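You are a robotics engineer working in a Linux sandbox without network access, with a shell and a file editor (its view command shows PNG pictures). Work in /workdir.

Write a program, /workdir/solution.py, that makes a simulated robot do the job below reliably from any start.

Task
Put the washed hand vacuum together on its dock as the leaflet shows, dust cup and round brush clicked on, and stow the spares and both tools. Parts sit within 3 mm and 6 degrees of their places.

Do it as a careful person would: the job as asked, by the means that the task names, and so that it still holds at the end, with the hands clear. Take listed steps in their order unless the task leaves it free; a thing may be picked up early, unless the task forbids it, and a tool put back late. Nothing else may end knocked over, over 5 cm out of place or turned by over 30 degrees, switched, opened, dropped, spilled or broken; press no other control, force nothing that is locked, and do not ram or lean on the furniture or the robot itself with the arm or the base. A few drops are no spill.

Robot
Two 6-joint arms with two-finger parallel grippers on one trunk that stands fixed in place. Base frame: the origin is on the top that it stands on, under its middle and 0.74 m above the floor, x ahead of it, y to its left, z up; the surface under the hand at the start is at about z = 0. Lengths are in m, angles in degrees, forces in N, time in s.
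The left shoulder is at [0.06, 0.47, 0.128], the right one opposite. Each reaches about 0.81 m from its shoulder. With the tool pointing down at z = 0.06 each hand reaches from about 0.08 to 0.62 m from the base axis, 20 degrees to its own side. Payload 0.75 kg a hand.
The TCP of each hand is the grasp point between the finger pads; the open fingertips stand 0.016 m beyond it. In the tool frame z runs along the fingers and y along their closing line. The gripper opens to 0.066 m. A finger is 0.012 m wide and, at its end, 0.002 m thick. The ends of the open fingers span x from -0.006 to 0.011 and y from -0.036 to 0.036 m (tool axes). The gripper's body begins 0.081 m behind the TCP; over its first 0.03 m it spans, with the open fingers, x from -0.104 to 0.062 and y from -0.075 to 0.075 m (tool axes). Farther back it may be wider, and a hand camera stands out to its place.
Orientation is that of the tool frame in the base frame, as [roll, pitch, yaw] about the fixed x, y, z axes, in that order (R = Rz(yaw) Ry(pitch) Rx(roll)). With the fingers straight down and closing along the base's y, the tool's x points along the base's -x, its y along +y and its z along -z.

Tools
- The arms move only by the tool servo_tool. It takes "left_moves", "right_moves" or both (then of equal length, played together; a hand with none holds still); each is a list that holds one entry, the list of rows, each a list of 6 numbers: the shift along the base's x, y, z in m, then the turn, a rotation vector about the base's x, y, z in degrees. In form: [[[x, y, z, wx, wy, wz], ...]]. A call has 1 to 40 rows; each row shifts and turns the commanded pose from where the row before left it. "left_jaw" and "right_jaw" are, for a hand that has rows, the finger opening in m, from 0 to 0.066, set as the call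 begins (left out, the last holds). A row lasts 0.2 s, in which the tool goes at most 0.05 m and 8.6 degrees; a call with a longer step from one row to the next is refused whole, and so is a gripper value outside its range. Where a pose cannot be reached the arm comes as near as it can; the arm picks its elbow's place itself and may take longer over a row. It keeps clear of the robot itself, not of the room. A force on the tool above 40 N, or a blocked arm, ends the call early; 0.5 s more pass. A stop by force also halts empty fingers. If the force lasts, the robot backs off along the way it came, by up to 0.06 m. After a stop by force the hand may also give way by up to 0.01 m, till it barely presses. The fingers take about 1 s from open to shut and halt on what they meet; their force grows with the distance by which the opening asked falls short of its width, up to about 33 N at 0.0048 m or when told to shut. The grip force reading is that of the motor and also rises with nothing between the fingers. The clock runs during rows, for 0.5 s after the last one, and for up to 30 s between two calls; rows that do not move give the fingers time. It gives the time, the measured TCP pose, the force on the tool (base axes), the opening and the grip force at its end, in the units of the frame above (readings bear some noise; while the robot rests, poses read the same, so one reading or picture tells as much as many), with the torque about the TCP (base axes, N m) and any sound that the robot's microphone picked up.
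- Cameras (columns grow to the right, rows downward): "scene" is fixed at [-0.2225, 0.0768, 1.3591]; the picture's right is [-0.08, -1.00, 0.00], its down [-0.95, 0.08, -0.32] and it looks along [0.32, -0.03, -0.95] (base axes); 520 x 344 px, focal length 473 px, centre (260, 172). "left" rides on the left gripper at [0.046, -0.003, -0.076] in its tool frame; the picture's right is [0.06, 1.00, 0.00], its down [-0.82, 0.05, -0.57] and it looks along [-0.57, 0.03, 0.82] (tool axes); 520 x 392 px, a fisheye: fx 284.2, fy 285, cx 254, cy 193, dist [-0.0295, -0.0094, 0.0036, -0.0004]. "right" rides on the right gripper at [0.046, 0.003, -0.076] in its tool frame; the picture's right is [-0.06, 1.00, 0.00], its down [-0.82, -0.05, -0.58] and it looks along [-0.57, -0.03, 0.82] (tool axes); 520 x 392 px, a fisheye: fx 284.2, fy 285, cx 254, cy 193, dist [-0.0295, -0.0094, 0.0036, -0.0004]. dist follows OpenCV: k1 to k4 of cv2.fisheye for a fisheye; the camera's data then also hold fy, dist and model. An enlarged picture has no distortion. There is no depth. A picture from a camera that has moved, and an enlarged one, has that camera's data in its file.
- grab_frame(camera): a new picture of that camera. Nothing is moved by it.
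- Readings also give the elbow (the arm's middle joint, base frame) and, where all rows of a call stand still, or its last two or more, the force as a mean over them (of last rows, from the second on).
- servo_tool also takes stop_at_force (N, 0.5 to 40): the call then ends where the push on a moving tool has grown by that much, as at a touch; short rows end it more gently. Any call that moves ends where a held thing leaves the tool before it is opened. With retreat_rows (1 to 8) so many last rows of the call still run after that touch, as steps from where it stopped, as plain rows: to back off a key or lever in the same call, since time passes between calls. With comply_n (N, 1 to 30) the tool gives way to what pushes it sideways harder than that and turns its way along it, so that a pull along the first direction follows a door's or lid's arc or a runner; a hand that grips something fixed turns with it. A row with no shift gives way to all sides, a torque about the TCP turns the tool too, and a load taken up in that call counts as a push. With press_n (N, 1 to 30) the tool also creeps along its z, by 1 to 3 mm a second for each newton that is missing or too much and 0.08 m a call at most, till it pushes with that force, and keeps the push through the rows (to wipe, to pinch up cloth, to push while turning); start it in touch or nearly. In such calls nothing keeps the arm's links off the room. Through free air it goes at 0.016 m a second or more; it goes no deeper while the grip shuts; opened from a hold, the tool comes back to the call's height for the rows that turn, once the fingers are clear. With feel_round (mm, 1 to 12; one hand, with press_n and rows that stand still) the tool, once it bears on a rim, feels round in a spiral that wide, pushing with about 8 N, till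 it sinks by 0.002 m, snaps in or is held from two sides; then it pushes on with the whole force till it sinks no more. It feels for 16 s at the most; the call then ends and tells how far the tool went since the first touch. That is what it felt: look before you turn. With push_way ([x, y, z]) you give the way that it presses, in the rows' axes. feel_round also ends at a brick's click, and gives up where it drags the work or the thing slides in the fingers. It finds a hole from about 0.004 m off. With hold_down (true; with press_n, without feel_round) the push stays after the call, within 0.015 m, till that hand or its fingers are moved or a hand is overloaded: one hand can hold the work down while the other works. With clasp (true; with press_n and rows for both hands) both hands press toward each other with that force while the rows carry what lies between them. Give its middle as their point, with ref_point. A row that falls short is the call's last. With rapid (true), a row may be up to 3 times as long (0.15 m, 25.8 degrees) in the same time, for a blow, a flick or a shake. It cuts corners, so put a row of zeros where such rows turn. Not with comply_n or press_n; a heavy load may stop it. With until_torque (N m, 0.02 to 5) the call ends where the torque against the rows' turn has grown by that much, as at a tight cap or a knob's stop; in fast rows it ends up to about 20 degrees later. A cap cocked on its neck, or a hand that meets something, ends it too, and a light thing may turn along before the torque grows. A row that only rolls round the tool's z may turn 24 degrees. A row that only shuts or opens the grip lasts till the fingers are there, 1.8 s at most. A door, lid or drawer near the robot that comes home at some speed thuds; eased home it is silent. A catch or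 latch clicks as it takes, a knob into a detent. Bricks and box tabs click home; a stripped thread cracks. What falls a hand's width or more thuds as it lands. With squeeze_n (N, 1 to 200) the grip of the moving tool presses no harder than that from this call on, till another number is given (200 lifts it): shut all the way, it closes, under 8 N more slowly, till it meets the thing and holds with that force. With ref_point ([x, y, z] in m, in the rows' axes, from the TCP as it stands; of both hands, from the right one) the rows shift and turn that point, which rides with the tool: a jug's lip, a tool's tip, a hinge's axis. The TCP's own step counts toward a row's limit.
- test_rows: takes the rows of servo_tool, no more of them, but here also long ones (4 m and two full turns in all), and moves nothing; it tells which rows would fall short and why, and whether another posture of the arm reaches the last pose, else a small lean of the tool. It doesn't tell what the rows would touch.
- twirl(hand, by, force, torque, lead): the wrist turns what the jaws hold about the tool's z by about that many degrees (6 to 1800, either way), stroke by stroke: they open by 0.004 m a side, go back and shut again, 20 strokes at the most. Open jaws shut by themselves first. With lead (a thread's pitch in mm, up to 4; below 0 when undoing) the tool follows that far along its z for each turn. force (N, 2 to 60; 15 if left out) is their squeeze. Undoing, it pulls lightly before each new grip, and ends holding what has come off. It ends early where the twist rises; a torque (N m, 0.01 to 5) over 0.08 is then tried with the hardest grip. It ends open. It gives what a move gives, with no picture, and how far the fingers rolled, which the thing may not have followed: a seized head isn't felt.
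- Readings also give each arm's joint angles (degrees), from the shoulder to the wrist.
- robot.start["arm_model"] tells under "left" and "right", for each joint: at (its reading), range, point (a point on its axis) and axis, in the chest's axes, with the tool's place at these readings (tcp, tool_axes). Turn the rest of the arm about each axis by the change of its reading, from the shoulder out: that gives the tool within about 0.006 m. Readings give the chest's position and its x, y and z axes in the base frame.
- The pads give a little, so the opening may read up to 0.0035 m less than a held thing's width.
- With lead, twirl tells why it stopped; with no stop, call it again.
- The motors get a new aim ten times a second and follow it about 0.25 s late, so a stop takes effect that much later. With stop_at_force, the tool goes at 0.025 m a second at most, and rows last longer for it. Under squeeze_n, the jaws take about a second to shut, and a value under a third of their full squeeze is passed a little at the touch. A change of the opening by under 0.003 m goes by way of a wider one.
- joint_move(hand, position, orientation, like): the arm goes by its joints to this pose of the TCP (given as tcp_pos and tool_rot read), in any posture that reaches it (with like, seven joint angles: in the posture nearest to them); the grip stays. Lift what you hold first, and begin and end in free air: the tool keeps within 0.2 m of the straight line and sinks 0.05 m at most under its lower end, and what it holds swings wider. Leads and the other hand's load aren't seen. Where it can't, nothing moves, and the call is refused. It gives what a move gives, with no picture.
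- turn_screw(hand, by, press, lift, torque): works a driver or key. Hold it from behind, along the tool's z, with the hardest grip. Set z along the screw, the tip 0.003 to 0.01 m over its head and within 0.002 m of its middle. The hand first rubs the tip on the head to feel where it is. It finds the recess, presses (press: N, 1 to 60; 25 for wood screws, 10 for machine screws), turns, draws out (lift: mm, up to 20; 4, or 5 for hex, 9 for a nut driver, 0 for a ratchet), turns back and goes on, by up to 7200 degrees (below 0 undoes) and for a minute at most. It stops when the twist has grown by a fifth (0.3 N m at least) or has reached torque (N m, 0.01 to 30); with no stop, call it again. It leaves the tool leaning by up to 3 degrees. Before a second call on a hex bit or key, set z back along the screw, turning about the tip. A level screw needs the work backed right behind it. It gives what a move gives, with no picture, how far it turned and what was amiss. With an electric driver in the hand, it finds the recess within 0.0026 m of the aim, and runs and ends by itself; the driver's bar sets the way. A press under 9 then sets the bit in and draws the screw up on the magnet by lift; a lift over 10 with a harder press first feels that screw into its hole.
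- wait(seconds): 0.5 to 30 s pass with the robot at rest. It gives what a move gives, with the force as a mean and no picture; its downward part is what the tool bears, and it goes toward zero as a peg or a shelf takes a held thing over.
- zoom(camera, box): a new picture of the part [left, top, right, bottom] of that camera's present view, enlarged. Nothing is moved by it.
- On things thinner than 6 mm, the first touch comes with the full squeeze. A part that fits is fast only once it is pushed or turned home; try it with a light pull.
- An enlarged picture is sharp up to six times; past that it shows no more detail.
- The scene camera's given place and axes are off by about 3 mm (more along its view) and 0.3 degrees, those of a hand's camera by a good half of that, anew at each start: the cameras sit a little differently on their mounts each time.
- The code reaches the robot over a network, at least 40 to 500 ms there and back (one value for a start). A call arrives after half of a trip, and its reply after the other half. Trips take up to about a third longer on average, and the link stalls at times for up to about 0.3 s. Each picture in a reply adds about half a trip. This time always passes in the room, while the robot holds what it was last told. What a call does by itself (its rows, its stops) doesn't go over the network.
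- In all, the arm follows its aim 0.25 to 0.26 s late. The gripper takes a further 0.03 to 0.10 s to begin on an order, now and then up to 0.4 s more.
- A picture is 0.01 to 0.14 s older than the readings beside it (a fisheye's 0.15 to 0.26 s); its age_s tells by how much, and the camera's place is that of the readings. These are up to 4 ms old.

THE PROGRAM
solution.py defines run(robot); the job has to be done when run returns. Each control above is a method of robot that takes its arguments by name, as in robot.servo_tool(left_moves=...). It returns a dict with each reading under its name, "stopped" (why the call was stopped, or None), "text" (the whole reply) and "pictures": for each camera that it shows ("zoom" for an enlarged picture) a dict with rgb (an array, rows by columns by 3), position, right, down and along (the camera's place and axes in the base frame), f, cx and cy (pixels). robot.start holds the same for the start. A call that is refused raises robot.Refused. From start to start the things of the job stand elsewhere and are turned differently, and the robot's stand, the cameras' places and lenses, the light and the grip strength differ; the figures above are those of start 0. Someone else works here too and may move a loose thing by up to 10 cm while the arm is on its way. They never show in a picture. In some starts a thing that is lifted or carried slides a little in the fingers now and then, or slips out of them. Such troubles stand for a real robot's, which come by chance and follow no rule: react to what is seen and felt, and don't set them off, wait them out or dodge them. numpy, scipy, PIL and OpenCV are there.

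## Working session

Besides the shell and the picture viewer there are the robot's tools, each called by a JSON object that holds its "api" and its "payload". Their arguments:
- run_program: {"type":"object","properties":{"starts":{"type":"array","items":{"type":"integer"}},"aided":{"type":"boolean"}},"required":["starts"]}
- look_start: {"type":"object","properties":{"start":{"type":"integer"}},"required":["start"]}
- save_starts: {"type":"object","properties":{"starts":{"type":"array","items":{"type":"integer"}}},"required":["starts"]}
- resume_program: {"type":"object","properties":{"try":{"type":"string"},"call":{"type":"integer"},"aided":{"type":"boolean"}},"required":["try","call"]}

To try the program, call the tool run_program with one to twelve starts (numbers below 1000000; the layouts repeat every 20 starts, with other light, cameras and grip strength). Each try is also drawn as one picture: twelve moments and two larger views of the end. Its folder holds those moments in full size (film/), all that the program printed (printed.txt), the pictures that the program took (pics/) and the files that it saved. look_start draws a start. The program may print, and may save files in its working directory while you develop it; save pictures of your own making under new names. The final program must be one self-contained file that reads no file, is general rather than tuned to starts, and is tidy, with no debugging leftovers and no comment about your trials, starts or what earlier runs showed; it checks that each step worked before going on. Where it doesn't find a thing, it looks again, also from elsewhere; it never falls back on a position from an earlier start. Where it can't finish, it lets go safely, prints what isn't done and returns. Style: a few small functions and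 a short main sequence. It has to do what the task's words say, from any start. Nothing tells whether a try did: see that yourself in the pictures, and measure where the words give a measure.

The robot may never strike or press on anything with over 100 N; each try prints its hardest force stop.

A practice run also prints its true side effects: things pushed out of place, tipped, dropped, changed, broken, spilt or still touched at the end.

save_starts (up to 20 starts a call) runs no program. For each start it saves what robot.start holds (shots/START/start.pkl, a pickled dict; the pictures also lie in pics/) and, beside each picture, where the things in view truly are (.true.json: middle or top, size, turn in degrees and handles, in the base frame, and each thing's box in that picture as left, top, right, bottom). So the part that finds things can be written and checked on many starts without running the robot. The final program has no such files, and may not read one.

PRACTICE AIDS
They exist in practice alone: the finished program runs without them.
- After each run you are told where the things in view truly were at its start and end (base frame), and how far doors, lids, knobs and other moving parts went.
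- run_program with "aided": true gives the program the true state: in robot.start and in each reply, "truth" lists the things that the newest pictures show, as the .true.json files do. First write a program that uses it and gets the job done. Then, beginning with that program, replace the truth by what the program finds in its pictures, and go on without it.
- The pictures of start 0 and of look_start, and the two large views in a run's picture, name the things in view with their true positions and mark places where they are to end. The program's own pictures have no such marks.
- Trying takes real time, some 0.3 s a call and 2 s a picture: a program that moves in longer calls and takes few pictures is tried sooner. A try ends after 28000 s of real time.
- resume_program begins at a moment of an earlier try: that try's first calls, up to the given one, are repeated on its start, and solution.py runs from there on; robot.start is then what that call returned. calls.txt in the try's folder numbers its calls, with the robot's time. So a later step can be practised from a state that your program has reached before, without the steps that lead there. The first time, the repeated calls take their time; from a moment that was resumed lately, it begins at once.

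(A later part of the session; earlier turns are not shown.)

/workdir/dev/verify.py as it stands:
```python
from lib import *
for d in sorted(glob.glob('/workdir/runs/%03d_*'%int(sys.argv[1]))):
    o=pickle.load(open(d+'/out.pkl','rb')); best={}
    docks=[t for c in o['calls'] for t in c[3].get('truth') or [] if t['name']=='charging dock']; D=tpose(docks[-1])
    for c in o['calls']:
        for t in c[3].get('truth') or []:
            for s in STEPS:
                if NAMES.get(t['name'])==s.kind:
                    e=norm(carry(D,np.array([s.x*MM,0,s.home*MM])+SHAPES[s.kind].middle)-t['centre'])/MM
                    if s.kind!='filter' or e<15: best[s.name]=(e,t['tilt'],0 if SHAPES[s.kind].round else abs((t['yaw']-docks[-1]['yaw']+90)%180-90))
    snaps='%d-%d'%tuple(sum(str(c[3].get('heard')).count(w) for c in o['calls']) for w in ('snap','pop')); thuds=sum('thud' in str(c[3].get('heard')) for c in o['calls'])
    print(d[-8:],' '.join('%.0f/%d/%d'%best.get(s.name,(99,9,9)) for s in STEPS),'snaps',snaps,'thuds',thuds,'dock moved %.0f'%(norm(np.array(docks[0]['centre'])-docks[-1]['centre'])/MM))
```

{"api": "run_program", "payload": {"starts": [234,235,236,237,238,239,252,253,254,245,249,242], "aided": true}}

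```text
start 234: the program ran to its end; ended at 779 s after 625 calls; force stops 0; side effects: none; picture: runs/053_start234/film.png
truly, at the start (base frame, m): charging dock middle [0.314, -0.01, 0.026], turned -89.0 degrees; motor unit middle [0.327, 0.21, 0.067], turned 145.0 degrees; scent disc middle [0.443, 0.295, 0.006], turned 169.0 degrees; pleated filter middle [0.184, 0.426, 0.028], turned -39.0 degrees; mesh guard middle [0.14, 0.048, 0.026], turned -107.0 degrees; spare battery middle [0.42, -0.042, 0.031], turned -46.0 degrees; pleated filter middle [0.114, 0.114, 0.028], turned -19.0 degrees; crevice tool middle [0.53, -0.233, 0.058], turned 13.0 degrees; upholstery tool middle [0.233, -0.255, 0.03], turned 0.0 degrees; dust cup middle [0.287, 0.332, 0.053], turned 130.0 degrees; round dusting brush middle [0.415, -0.19, 0.028], turned 93.0 degrees; leaflet middle [0.572, 0.029, 0.133], turned -92.0 degrees
truly, at the end (base frame, m): charging dock middle [0.314, -0.01, 0.026], turned -89.0 degrees; motor unit middle [0.314, -0.01, 0.075], turned 131.0 degrees; pleated filter middle [0.312, 0.112, 0.036], turned 55.0 degrees; mesh guard middle [0.314, -0.01, 0.167], turned -123.0 degrees; spare battery middle [0.313, 0.057, 0.039], turned -89.0 degrees; crevice tool middle [0.315, -0.073, 0.09], turned 90.0 degrees; upholstery tool middle [0.316, -0.125, 0.062], turned 90.0 degrees; dust cup middle [0.314, -0.01, 0.186], turned 89.0 degrees; round dusting brush middle [0.314, -0.01, 0.247], turned 78.0 degrees
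The hand vacuum is together on its dock, and the spares and tools are stowed.
calls 625 sim 778 real 1050 cpu 90

start 235: the program ran to its end; ended at 1004 s after 654 calls; force stops 0; side effects: none; picture: runs/053_start235/film.png
truly, at the start (base frame, m): charging dock middle [0.375, -0.017, 0.026], turned -93.0 degrees; motor unit middle [0.212, 0.259, 0.067], turned 112.0 degrees; scent disc middle [0.243, -0.027, 0.006], turned 152.0 degrees; pleated filter middle [0.522, 0.27, 0.028], turned -27.0 degrees; mesh guard middle [0.305, 0.208, 0.026], turned -53.0 degrees; spare battery middle [0.531, -0.353, 0.031], turned 21.0 degrees; pleated filter middle [0.158, -0.058, 0.028], turned -116.0 degrees; crevice tool middle [0.493, 0.035, 0.058], turned 78.0 degrees; upholstery tool middle [0.482, -0.088, 0.03], turned 39.0 degrees; dust cup middle [0.388, 0.322, 0.053], turned -73.0 degrees; round dusting brush middle [0.49, -0.255, 0.028], turned 60.0 degrees; leaflet middle [0.633, -0.01, 0.133], turned -90.0 degrees
truly, at the end (base frame, m): charging dock middle [0.375, -0.017, 0.026], turned -93.0 degrees; motor unit middle [0.376, -0.017, 0.075], turned 109.0 degrees; pleated filter middle [0.381, 0.105, 0.036], turned -47.0 degrees; mesh guard middle [0.376, -0.019, 0.167], turned -118.0 degrees; spare battery middle [0.379, 0.048, 0.039], turned 88.0 degrees; crevice tool middle [0.372, -0.08, 0.09], turned 88.0 degrees; upholstery tool middle [0.37, -0.133, 0.062], turned 88.0 degrees; dust cup middle [0.376, -0.017, 0.186], turned -148.0 degrees; round dusting brush middle [0.376, -0.017, 0.247], turned 130.0 degrees
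The hand vacuum is together on its dock, and the spares and tools are stowed.
calls 654 sim 1000 real 1196 cpu 108

start 236: the program ran to its end; ended at 1072 s after 672 calls; force stops 0; side effects: none; picture: runs/053_start236/film.png
truly, at the start (base frame, m): charging dock middle [0.382, 0.113, 0.026], turned -102.0 degrees; motor unit middle [0.379, 0.445, 0.067], turned 125.0 degrees; scent disc middle [0.261, -0.193, 0.006], turned 11.0 degrees; pleated filter middle [0.141, 0.26, 0.028], turned 171.0 degrees; mesh guard middle [0.055, 0.251, 0.026], turned 153.0 degrees; spare battery middle [0.211, -0.234, 0.031], turned 92.0 degrees; pleated filter middle [0.225, 0.099, 0.028], turned -148.0 degrees; crevice tool middle [0.233, -0.117, 0.058], turned 134.0 degrees; upholstery tool middle [0.348, -0.229, 0.03], turned 90.0 degrees; dust cup middle [0.308, 0.326, 0.053], turned 92.0 degrees; round dusting brush middle [0.194, 0.034, 0.028], turned 115.0 degrees; leaflet middle [0.583, 0.04, 0.133], turned -90.0 degrees
truly, at the end (base frame, m): charging dock middle [0.382, 0.113, 0.026], turned -102.0 degrees; motor unit middle [0.383, 0.112, 0.075], turned 80.0 degrees; pleated filter middle [0.409, 0.232, 0.036], turned -173.0 degrees; mesh guard middle [0.383, 0.112, 0.167], turned -166.0 degrees; spare battery middle [0.395, 0.177, 0.039], turned 78.0 degrees; crevice tool middle [0.369, 0.051, 0.09], turned 78.0 degrees; upholstery tool middle [0.358, 0.0, 0.062], turned 78.0 degrees; dust cup middle [0.383, 0.112, 0.186], turned 82.0 degrees; round dusting brush middle [0.383, 0.112, 0.247], turned 148.0 degrees
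The hand vacuum is together on its dock, and the spares and tools are stowed.
calls 672 sim 1067 real 1227 cpu 102

start 237: the program ran to its end; ended at 788 s after 599 calls; force stops 0; side effects: none; picture: runs/053_start237/film.png
truly, at the start (base frame, m): charging dock middle [0.3, 0.096, 0.026], turned -92.0 degrees; motor unit middle [0.408, 0.128, 0.067], turned 81.0 degrees; scent disc middle [0.161, 0.007, 0.006], turned 118.0 degrees; pleated filter middle [0.304, 0.352, 0.028], turned 58.0 degrees; mesh guard middle [0.269, -0.111, 0.026], turned 117.0 degrees; spare battery middle [0.405, -0.107, 0.031], turned -158.0 degrees; pleated filter middle [0.16, 0.063, 0.028], turned 123.0 degrees; crevice tool middle [0.358, -0.162, 0.058], turned 81.0 degrees; upholstery tool middle [0.384, -0.261, 0.03], turned -171.0 degrees; dust cup middle [0.237, 0.419, 0.053], turned 172.0 degrees; round dusting brush middle [0.127, 0.209, 0.028], turned -112.0 degrees; leaflet middle [0.557, 0.107, 0.133], turned -91.0 degrees
truly, at the end (base frame, m): charging dock middle [0.301, 0.096, 0.026], turned -92.0 degrees; motor unit middle [0.301, 0.095, 0.075], turned 66.0 degrees; pleated filter middle [0.305, 0.217, 0.036], turned 42.0 degrees; mesh guard middle [0.301, 0.095, 0.167], turned 127.0 degrees; spare battery middle [0.303, 0.161, 0.039], turned -92.0 degrees; crevice tool middle [0.298, 0.032, 0.09], turned 88.0 degrees; upholstery tool middle [0.296, -0.021, 0.062], turned -92.0 degrees; dust cup middle [0.301, 0.095, 0.186], turned 129.0 degrees; round dusting brush middle [0.301, 0.095, 0.247], turned -69.0 degrees
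Setback: the disc is not home yet.
The hand vacuum is together on its dock, and the spares and tools are stowed.
calls 599 sim 786 real 1022 cpu 91

start 238: the program ran to its end; ended at 991 s after 628 calls; force stops 0; side effects: none; picture: runs/053_start238/film.png
truly, at the start (base frame, m): charging dock middle [0.385, 0.028, 0.026], turned -79.0 degrees; motor unit middle [0.307, 0.24, 0.067], turned -93.0 degrees; scent disc middle [0.196, -0.053, 0.006], turned 37.0 degrees; pleated filter middle [0.242, 0.303, 0.028], turned -60.0 degrees; mesh guard middle [0.239, 0.011, 0.026], turned -165.0 degrees; spare battery middle [0.097, -0.055, 0.031], turned -57.0 degrees; pleated filter middle [0.399, 0.249, 0.028], turned 55.0 degrees; crevice tool middle [0.232, -0.13, 0.058], turned -141.0 degrees; upholstery tool middle [0.342, -0.234, 0.03], turned 78.0 degrees; dust cup middle [0.121, 0.156, 0.053], turned 91.0 degrees; round dusting brush middle [0.201, 0.097, 0.028], turned 15.0 degrees; leaflet middle [0.586, 0.042, 0.133], turned -90.0 degrees
truly, at the end (base frame, m): charging dock middle [0.385, 0.028, 0.026], turned -79.0 degrees; motor unit middle [0.385, 0.027, 0.075], turned -94.0 degrees; pleated filter middle [0.362, 0.147, 0.036], turned -49.0 degrees; mesh guard middle [0.385, 0.027, 0.167], turned -138.0 degrees; spare battery middle [0.373, 0.092, 0.039], turned 102.0 degrees; crevice tool middle [0.398, -0.035, 0.09], turned -78.0 degrees; upholstery tool middle [0.408, -0.085, 0.062], turned 101.0 degrees; dust cup middle [0.385, 0.027, 0.186], turned 150.0 degrees; round dusting brush middle [0.385, 0.027, 0.247], turned 138.0 degrees
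Setback: the brush is not where it was.
The hand vacuum is together on its dock, and the spares and tools are stowed.
calls 628 sim 987 real 1203 cpu 100

start 239: the program ran to its end; ended at 883 s after 604 calls; force stops 0; side effects: none; picture: runs/053_start239/film.png
truly, at the start (base frame, m): charging dock middle [0.37, -0.015, 0.026], turned -91.0 degrees; motor unit middle [0.18, 0.154, 0.067], turned -60.0 degrees; scent disc middle [0.263, -0.051, 0.006], turned -82.0 degrees; pleated filter middle [0.507, 0.293, 0.028], turned -164.0 degrees; mesh guard middle [0.177, 0.267, 0.026], turned 92.0 degrees; spare battery middle [0.47, -0.231, 0.031], turned -95.0 degrees; pleated filter middle [0.302, 0.224, 0.028], turned 36.0 degrees; crevice tool middle [0.2, -0.241, 0.058], turned 154.0 degrees; upholstery tool middle [0.489, -0.362, 0.03], turned 3.0 degrees; dust cup middle [0.474, 0.219, 0.053], turned 89.0 degrees; round dusting brush middle [0.15, 0.033, 0.028], turned 70.0 degrees; leaflet middle [0.624, -0.011, 0.133], turned -92.0 degrees
truly, at the end (base frame, m): charging dock middle [0.37, -0.015, 0.026], turned -91.0 degrees; motor unit middle [0.37, -0.016, 0.075], turned -46.0 degrees; mesh guard middle [0.37, -0.016, 0.167], turned -17.0 degrees; spare battery middle [0.371, 0.05, 0.039], turned -92.0 degrees; pleated filter middle [0.373, 0.106, 0.036], turned 2.0 degrees; crevice tool middle [0.369, -0.079, 0.09], turned 89.0 degrees; upholstery tool middle [0.367, -0.131, 0.062], turned 88.0 degrees; dust cup middle [0.37, -0.016, 0.186], turned 13.0 degrees; round dusting brush middle [0.37, -0.016, 0.247], turned 73.0 degrees
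The hand vacuum is together on its dock, and the spares and tools are stowed.
calls 604 sim 880 real 1087 cpu 91

start 252: the program ran to its end; ended at 787 s after 588 calls; force stops 0; side effects: none; picture: runs/053_start252/film.png
truly, at the start (base frame, m): charging dock middle [0.384, 0.09, 0.026], turned -90.0 degrees; motor unit middle [0.485, 0.049, 0.067], turned -101.0 degrees; scent disc middle [0.113, -0.051, 0.006], turned 173.0 degrees; pleated filter middle [0.138, 0.266, 0.028], turned 51.0 degrees; mesh guard middle [0.195, 0.008, 0.026], turned 178.0 degrees; spare battery middle [0.175, 0.135, 0.031], turned 89.0 degrees; pleated filter middle [0.121, 0.054, 0.028], turned 141.0 degrees; crevice tool middle [0.424, -0.152, 0.058], turned -65.0 degrees; upholstery tool middle [0.35, -0.145, 0.03], turned -134.0 degrees; dust cup middle [0.376, 0.327, 0.053], turned 139.0 degrees; round dusting brush middle [0.139, -0.147, 0.028], turned -113.0 degrees; leaflet middle [0.632, 0.1, 0.133], turned -89.0 degrees
truly, at the end (base frame, m): charging dock middle [0.384, 0.09, 0.026], turned -90.0 degrees; motor unit middle [0.385, 0.089, 0.075], turned -101.0 degrees; pleated filter middle [0.385, 0.211, 0.036], turned 68.0 degrees; mesh guard middle [0.386, 0.088, 0.167], turned -157.0 degrees; spare battery middle [0.384, 0.156, 0.039], turned 90.0 degrees; crevice tool middle [0.384, 0.027, 0.09], turned -90.0 degrees; upholstery tool middle [0.385, -0.026, 0.062], turned -90.0 degrees; dust cup middle [0.385, 0.089, 0.186], turned 111.0 degrees; round dusting brush middle [0.385, 0.089, 0.247], turned -83.0 degrees
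The hand vacuum is together on its dock, and the spares and tools are stowed.
calls 588 sim 785 real 1023 cpu 91

start 253: the program ran to its end; ended at 926 s after 621 calls; force stops 0; side effects: none; picture: runs/053_start253/film.png
truly, at the start (base frame, m): charging dock middle [0.383, 0.101, 0.026], turned -91.0 degrees; motor unit middle [0.312, 0.327, 0.067], turned -90.0 degrees; scent disc middle [0.196, 0.038, 0.006], turned -12.0 degrees; pleated filter middle [0.207, 0.222, 0.028], turned 148.0 degrees; mesh guard middle [0.485, -0.072, 0.026], turned -174.0 degrees; spare battery middle [0.241, 0.15, 0.031], turned 69.0 degrees; pleated filter middle [0.251, -0.006, 0.028], turned 103.0 degrees; crevice tool middle [0.414, -0.124, 0.058], turned -169.0 degrees; upholstery tool middle [0.467, -0.25, 0.03], turned -129.0 degrees; dust cup middle [0.46, 0.348, 0.053], turned -54.0 degrees; round dusting brush middle [0.293, -0.232, 0.028], turned 158.0 degrees; leaflet middle [0.623, 0.125, 0.133], turned -91.0 degrees
truly, at the end (base frame, m): charging dock middle [0.383, 0.101, 0.026], turned -91.0 degrees; motor unit middle [0.383, 0.1, 0.075], turned -105.0 degrees; pleated filter middle [0.385, 0.223, 0.036], turned 165.0 degrees; mesh guard middle [0.383, 0.1, 0.167], turned -69.0 degrees; spare battery middle [0.383, 0.166, 0.039], turned -90.0 degrees; crevice tool middle [0.381, 0.037, 0.09], turned -90.0 degrees; upholstery tool middle [0.382, -0.015, 0.062], turned -91.0 degrees; dust cup middle [0.383, 0.1, 0.186], turned -86.0 degrees; round dusting brush middle [0.383, 0.1, 0.247], turned 176.0 degrees
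The hand vacuum is together on its dock, and the spares and tools are stowed.
calls 621 sim 922 real 1119 cpu 85

start 254: the program ran to its end; ended at 748 s after 601 calls; force stops 0; side effects: none; picture: runs/053_start254/film.png
truly, at the start (base frame, m): charging dock middle [0.314, -0.01, 0.026], turned -89.0 degrees; motor unit middle [0.327, 0.21, 0.067], turned 145.0 degrees; scent disc middle [0.443, 0.295, 0.006], turned 169.0 degrees; pleated filter middle [0.184, 0.426, 0.028], turned -39.0 degrees; mesh guard middle [0.14, 0.048, 0.026], turned -107.0 degrees; spare battery middle [0.42, -0.042, 0.031], turned -46.0 degrees; pleated filter middle [0.114, 0.114, 0.028], turned -19.0 degrees; crevice tool middle [0.53, -0.233, 0.058], turned 13.0 degrees; upholstery tool middle [0.233, -0.255, 0.03], turned 0.0 degrees; dust cup middle [0.287, 0.332, 0.053], turned 130.0 degrees; round dusting brush middle [0.415, -0.19, 0.028], turned 93.0 degrees; leaflet middle [0.572, 0.029, 0.133], turned -92.0 degrees
truly, at the end (base frame, m): charging dock middle [0.314, -0.01, 0.026], turned -89.0 degrees; motor unit middle [0.313, -0.01, 0.075], turned 130.0 degrees; pleated filter middle [0.311, 0.111, 0.036], turned 36.0 degrees; mesh guard middle [0.313, -0.01, 0.167], turned -139.0 degrees; spare battery middle [0.312, 0.056, 0.039], turned -89.0 degrees; crevice tool middle [0.315, -0.073, 0.09], turned 92.0 degrees; upholstery tool middle [0.316, -0.125, 0.062], turned 91.0 degrees; dust cup middle [0.313, -0.01, 0.186], turned 84.0 degrees; round dusting brush middle [0.313, -0.01, 0.247], turned 77.0 degrees
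The hand vacuum is together on its dock, and the spares and tools are stowed.
calls 601 sim 747 real 1033 cpu 90

start 245: the program ran to its end; ended at 902 s after 666 calls; force stops 0; side effects: none; picture: runs/053_start245/film.png
truly, at the start (base frame, m): charging dock middle [0.334, 0.04, 0.026], turned -90.0 degrees; motor unit middle [0.219, 0.308, 0.067], turned 1.0 degrees; scent disc middle [0.432, -0.059, 0.006], turned 61.0 degrees; pleated filter middle [0.158, 0.117, 0.028], turned 169.0 degrees; mesh guard middle [0.284, -0.18, 0.026], turned -130.0 degrees; spare battery middle [0.36, -0.157, 0.031], turned -7.0 degrees; pleated filter middle [0.223, 0.167, 0.028], turned 151.0 degrees; crevice tool middle [0.241, 0.004, 0.058], turned 6.0 degrees; upholstery tool middle [0.309, -0.256, 0.03], turned -5.0 degrees; dust cup middle [0.305, 0.326, 0.053], turned -70.0 degrees; round dusting brush middle [0.1, -0.037, 0.028], turned -96.0 degrees; leaflet middle [0.573, -0.004, 0.133], turned -88.0 degrees
truly, at the end (base frame, m): charging dock middle [0.334, 0.04, 0.026], turned -90.0 degrees; motor unit middle [0.334, 0.039, 0.075], turned -11.0 degrees; mesh guard middle [0.334, 0.041, 0.167], turned -70.0 degrees; spare battery middle [0.334, 0.105, 0.039], turned 90.0 degrees; pleated filter middle [0.334, 0.161, 0.036], turned 120.0 degrees; crevice tool middle [0.334, -0.024, 0.09], turned 90.0 degrees; upholstery tool middle [0.334, -0.076, 0.062], turned 89.0 degrees; dust cup middle [0.334, 0.039, 0.186], turned -114.0 degrees; round dusting brush middle [0.334, 0.039, 0.247], turned -34.0 degrees
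Setback: the disc slipped out of the fingers.
The hand vacuum is together on its dock, and the spares and tools are stowed.
calls 666 sim 900 real 1163 cpu 102

start 249: the program ran to its end; ended at 1042 s after 667 calls; force stops 0; side effects: none; picture: runs/053_start249/film.png
truly, at the start (base frame, m): charging dock middle [0.239, 0.045, 0.026], turned 90.0 degrees; motor unit middle [0.308, 0.426, 0.067], turned 111.0 degrees; scent disc middle [0.15, 0.254, 0.006], turned -129.0 degrees; pleated filter middle [0.234, 0.331, 0.028], turned 14.0 degrees; mesh guard middle [0.088, 0.243, 0.026], turned 12.0 degrees; spare battery middle [0.116, 0.162, 0.031], turned 56.0 degrees; pleated filter middle [0.355, 0.244, 0.028], turned 124.0 degrees; crevice tool middle [0.356, -0.002, 0.058], turned -96.0 degrees; upholstery tool middle [0.088, 0.02, 0.03], turned 41.0 degrees; dust cup middle [0.006, 0.251, 0.053], turned -29.0 degrees; round dusting brush middle [0.298, -0.18, 0.028], turned 172.0 degrees; leaflet middle [0.52, 0.12, 0.133], turned -92.0 degrees
truly, at the end (base frame, m): charging dock middle [0.239, 0.045, 0.026], turned 90.0 degrees; motor unit middle [0.239, 0.045, 0.075], turned 67.0 degrees; pleated filter middle [0.24, -0.076, 0.036], turned -166.0 degrees; mesh guard middle [0.239, 0.044, 0.167], turned 89.0 degrees; spare battery middle [0.24, -0.02, 0.039], turned 90.0 degrees; crevice tool middle [0.239, 0.109, 0.09], turned -90.0 degrees; upholstery tool middle [0.239, 0.161, 0.062], turned 90.0 degrees; dust cup middle [0.239, 0.045, 0.186], turned 39.0 degrees; round dusting brush middle [0.239, 0.045, 0.247], turned -114.0 degrees
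Setback: the disc is not home yet.
Setback: the cup is not where it was.
The hand vacuum is together on its dock, and the spares and tools are stowed.
calls 667 sim 1038 real 1231 cpu 105

start 242: the program ran to its end; ended at 845 s after 574 calls; force stops 0; side effects: none; picture: runs/053_start242/film.png
truly, at the start (base frame, m): charging dock middle [0.352, 0.112, 0.026], turned -87.0 degrees; motor unit middle [0.218, 0.276, 0.067], turned 2.0 degrees; scent disc middle [0.378, -0.139, 0.006], turned 21.0 degrees; pleated filter middle [0.375, 0.309, 0.028], turned -118.0 degrees; mesh guard middle [0.225, 0.182, 0.026], turned 108.0 degrees; spare battery middle [0.241, 0.102, 0.031], turned 34.0 degrees; pleated filter middle [0.472, 0.191, 0.028], turned 76.0 degrees; crevice tool middle [0.129, -0.019, 0.058], turned -68.0 degrees; upholstery tool middle [0.253, -0.004, 0.03], turned 0.0 degrees; dust cup middle [0.503, 0.443, 0.053], turned 11.0 degrees; round dusting brush middle [0.454, -0.211, 0.028], turned -12.0 degrees; leaflet middle [0.618, 0.103, 0.133], turned -89.0 degrees
truly, at the end (base frame, m): charging dock middle [0.352, 0.112, 0.026], turned -87.0 degrees; motor unit middle [0.353, 0.111, 0.075], turned -10.0 degrees; pleated filter middle [0.347, 0.233, 0.036], turned -128.0 degrees; mesh guard middle [0.352, 0.111, 0.167], turned 118.0 degrees; spare battery middle [0.349, 0.178, 0.039], turned -87.0 degrees; crevice tool middle [0.356, 0.049, 0.09], turned -87.0 degrees; upholstery tool middle [0.359, -0.003, 0.062], turned 93.0 degrees; dust cup middle [0.353, 0.111, 0.186], turned -30.0 degrees; round dusting brush middle [0.353, 0.111, 0.247], turned 108.0 degrees
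The hand vacuum is together on its dock, and the spares and tools are stowed.
calls 574 sim 842 real 1081 cpu 77
```

```bash
cd /workdir/dev; python3 verify.py 53; python3 knocks.py 53 | tail -20; grep -c CAUGHT ../runs/053_*/log.txt | grep -v ":0"
```

```text
start234 1/0/0 1/0/0 1/0/0 0/0/0 1/0/0 1/0/0 1/0/0 1/0/0 1/0/1 1/0/1 snaps 2-0 thuds 0 dock moved 0
start235 1/0/0 1/0/0 1/0/0 2/0/0 1/0/0 1/0/0 1/0/1 1/0/0 1/0/1 1/0/1 snaps 2-0 thuds 0 dock moved 0
start236 1/0/0 1/0/0 2/0/0 1/0/0 2/0/0 2/0/0 1/0/0 2/0/0 1/0/0 0/0/0 snaps 2-0 thuds 0 dock moved 0
start237 1/0/0 1/0/0 2/0/0 1/0/0 1/0/0 1/0/0 1/0/0 1/0/0 1/0/0 1/0/0 snaps 2-0 thuds 0 dock moved 1
start238 1/0/0 1/0/0 2/0/0 1/0/0 1/0/0 1/0/0 1/0/1 1/0/0 1/0/1 1/0/0 snaps 2-0 thuds 0 dock moved 0
start239 1/0/0 2/0/0 2/0/0 1/0/0 1/0/0 1/0/0 1/0/1 1/0/0 0/0/0 1/0/1 snaps 2-0 thuds 0 dock moved 0
start242 1/0/0 1/0/0 1/0/0 1/0/0 2/0/0 2/0/0 0/0/0 2/0/0 1/0/0 1/0/0 snaps 2-0 thuds 0 dock moved 0
start245 1/0/0 2/180/0 1/0/0 1/0/0 1/0/0 1/0/0 1/0/0 1/0/0 0/0/0 0/0/1 snaps 2-0 thuds 0 dock moved 0
start249 0/0/0 1/0/0 1/0/0 1/0/0 1/0/0 1/0/0 1/0/0 1/0/0 0/0/0 0/0/0 snaps 2-0 thuds 0 dock moved 0
start252 1/0/0 1/0/0 2/0/0 3/0/0 2/0/0 2/0/0 0/0/0 1/0/0 1/0/0 1/0/0 snaps 2-0 thuds 0 dock moved 0
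start253 1/0/0 2/0/0 0/0/0 1/0/0 1/0/0 1/0/0 2/0/1 1/0/0 1/0/1 1/0/0 snaps 2-0 thuds 0 dock moved 0
start254 1/0/0 1/0/0 1/0/0 1/0/0 1/0/0 1/0/0 1/0/0 1/0/0 1/0/1 1/0/0 snaps 2-0 thuds 0 dock moved 0
234 
235 
236 
237 
238 
239 
242 
245 
249 
252 
253 
254 
```

```bash
cd /workdir/dev; wc -l src/*.py; cat src/h_main.py
```

```text
   66 src/a_geom.py
  178 src/b_shapes.py
  186 src/c_view.py
  312 src/d_arm.py
  390 src/e_plan.py
  319 src/f_survey.py
  317 src/g_skill.py
  149 src/h_main.py
 1917 total


# ---------------------------------------------------------------- the job

# The leaflet's steps. Lengths are in mm in the dock's frame: x along the dock, the height of the
# part's foot when home, the heights at which it meets a rim, and how far it is left to slide by itself.
Step = namedtuple('Step', 'name kind guides x home rims clicks drop', defaults=(False, 0))
STEPS = [
    Step('motor unit', 'motor', ['dock'], 0, 8, [32]),
    Step('scent disc', 'disc', ['motor'], 0, 117, [141], drop=20),
    Step('filter', 'filter', ['motor'], 0, 129, [141]),
    Step('mesh guard', 'guard', ['motor'], 0, 141, [184]),
    Step('dust cup', 'cup', ['motor'], 0, 133, [193, 141], clicks=True),
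    Step('round brush', 'brush', ['cup', 'motor'], 0, 218, [238], clicks=True),
    Step('spare battery', 'battery', ['dock'], -66, 8, [32]),
    Step('spare filter', 'filter', ['dock'], -122, 8, [32, 20]),
    Step('crevice tool', 'crevice', ['dock'], 64, 32, [52]),
    Step('upholstery tool', 'upholstery', ['dock'], 116, 32, [52]),
]
ROUNDS, PRESSES = 14, 6


def plan_move(world, parts, step):
    """The easiest part to use, where to bring it next (its seat, or a better spot on the table),
    and the holds at both ends."""
    goal = world.goal(step)
    puts = holds(world, parts[0], goal, (step.rims[0] - step.home + 30) * MM)
    takes, part = min(((holds(world, part, part.T), part) for part in parts), key=lambda t: best_pair(t[0], puts)[0])
    (cost, first, last), stop = best_pair(takes, puts), None
    log('=====', step.kind, cost, first.arm.name, first.width, 180 - lean_of(first.pose) / DEG)  #D
    if cost > 5 and min(hold.cost for hold in takes) < cost - 2:
        for point, yaw in product(free_spots(world, part, part.shape.radius), [0] if part.shape.round else range(0, 180, 45)):
            there = holds(world, part, pose(point) @ turned(yaw))
            leg = best_pair(takes, there)
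            total = leg[0] + best_pair(there, puts)[0] + 2
            if total < cost:
                cost, stop, (_, first, last) = total, pose(point) @ turned(yaw), leg
        log('staged', cost, first.arm.name, first.width, 180 - lean_of(first.pose) / DEG, None if stop is None else stop[:3, 3])  #D
    return part, stop, first if cost < np.inf else None, last


def fetch(world, part):
    """Pick up a part that has fallen or stands awkwardly, and put it down in the open."""
    best = (np.inf, None)
    for hold in odd_holds(world, part):
        if hold.cost < best[0] - 3:
            cost = hold.cost + places_aside(world, hold.arm, part, inv(hold.pose), hold.width)[0][0]
            best = min(best, (cost, hold), key=lambda option: option[0])
    if best[1] is None:
        raise Trouble(f'the {part.kind} is out of reach')
    log('fetch', part.kind, best[0], best[1].cost, best[1].arm.name, best[1].width, best[1].opening, 180 - lean_of(best[1].pose) / DEG, 180 - lean_of(part.T @ best[1].pose) / DEG)  #D
    take(world, part, best[1])
    put_aside(world, best[1].arm)


def sort_out(world, part, step):
    """Look at a part that may rest in any way. Accept it if it is home or stands, else stand it up."""
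    at_seat = norm((part.T - world.goal(step))[:3, 3]) < 20 * MM
    if at_seat and seems_home(world, look_closer(world, part.bounds(-5 * MM), 0.2)[0], part, step):
        world.accept(part, step)
        return
    inspect(world, part)
    if lean_of(part.T) < 6 * DEG and abs(part.T[2, 3]) < 4 * MM:
        part.T, part.doubtful = pose(part.T[:3, 3] * [1, 1, 0], UP * yaw_of(part.T)), False
    elif step.drop and norm(part.middle - world.goal(step)[:3, 3]) < 20 * MM:
        flatten(world, part, step)
    else:
        fetch(world, part)


def refasten(world):
    """Press the parts that click, from the bottom up, till all are fast."""
    print('Setback: a joint is loose.')
    world.presses += 1
    for part in world.seated():
        if part.step.clicks and world.joint_loose():
            press_home(world, part)


def advance(world):
    """Do the next thing that the first open step needs. A part seen nowhere else is sought at its seat."""
    if not world.one('dock'):
        raise Trouble('the dock is not to be seen')
    step = world.next_step()
    parts = [thing for thing in world.things if thing.kind == step.kind and not thing.step]
    if not parts:
        parts = [next(thing for thing in world.lost if thing.kind == step.kind)]
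        world.put(parts[0], world.goal(step))
    for part in parts:
        if part.doubtful:
            sort_out(world, part, step)
        if part.doubtful or part.step:
            return
    part, stop, first, last = plan_move(world, parts, step)
    if first is None:
        fetch(world, part)
        return
    take(world, part, first)
    if stop is None:
        seat(world, first.arm, step, world.goal(step) @ last.pose @ inv(first.pose))
    else:
        set_down(world, first.arm, stop @ last.pose @ inv(first.pose))


def clear_hands(world):
    """Put down whatever is still held, and take the hands away."""
    for arm in world.arms:
        if arm.load:
            put_aside(world, arm)
        park(world, arm)


def attempt(world, action):
    """Do something, and tell whether it worked."""
    try:
        action(world)
    except (Trouble, world.robot.Refused) as trouble:
        print(f'Setback: {trouble}.')
        log('TROUBLE', trouble)  #D
        world.lose(getattr(trouble, 'lost', None))
        world.tried += [arm.tool for arm in world.arms]
        return False
    return True


def work(world):
    """Look and act by turns. Tells whether a last look has shown nothing more to do."""
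    rounds = []
    while rounds.count(world.next_step()) < ROUNDS:
        rounds.append(world.next_step())
        if attempt(world, survey) and attempt(world, clear_hands):
            if world.joint_loose() and world.presses < PRESSES:
                attempt(world, refasten)
            elif world.open_steps():
                attempt(world, advance)
            else:
                return True
    return False


def run(robot):
    world = World(robot)
    checked = work(world)
    attempt(world, clear_hands)
    undone = [step.name for step in world.open_steps()] + ['the click of a joint'] * world.joint_loose()
    if checked and not undone:
        print('The hand vacuum is together on its dock, and the spares and tools are stowed.')
    else:
        print('Not done:', ', '.join(undone) or 'the last check')
```

```bash
cd /workdir/dev; cat build.py; cat ed.py; ls /workdir /workdir/runs 2>/dev/null | tail -40
```

```text
import sys,glob,re
src=''.join(open(f).read() for f in sorted(glob.glob('/workdir/dev/src/[a-y]_*.py')))
mode=sys.argv[1]
if mode=='final':
    src=''.join(l for l in src.splitlines(True) if not l.rstrip().endswith('#D'))
else:
    if mode!='dev': src+='\n'+open('/workdir/dev/tests/resume.inc').read()+'\n'+open('/workdir/dev/tests/%s.py'%mode).read()
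    src+=open('/workdir/dev/z_dev.py').read()
compile(src,'solution.py','exec')
open('/workdir/solution.py','w').write(src); print(len(src.splitlines()),'lines')
def sub(f,*pairs):
    f='/workdir/dev/'+f; s=open(f).read()
    for a,b in zip(pairs[::2],pairs[1::2]):
        assert s.count(a)==1,(s.count(a),a); s=s.replace(a,b)
    open(f,'w').write(s)
def between(f,a,b,new):
    f='/workdir/dev/'+f; s=open(f).read(); i=s.index(a); j=s.index(b,i) if b else len(s)
    open(f,'w').write(s[:i]+new+s[j:])
045_start209
045_start210
045_start211
047_start205
048_start212
048_start213
048_start214
048_start215
048_start216
048_start217
048_start218
048_start219
048_start220
048_start229
049_start221
049_start222
049_start223
049_start224
049_start225
049_start226
049_start227
049_start228
049_start230
049_start231
049_start232
049_start233
051_start228
052_start228
053_start234
053_start235
053_start236
053_start237
053_start238
053_start239
053_start242
053_start245
053_start249
053_start252
053_start253
053_start254
```

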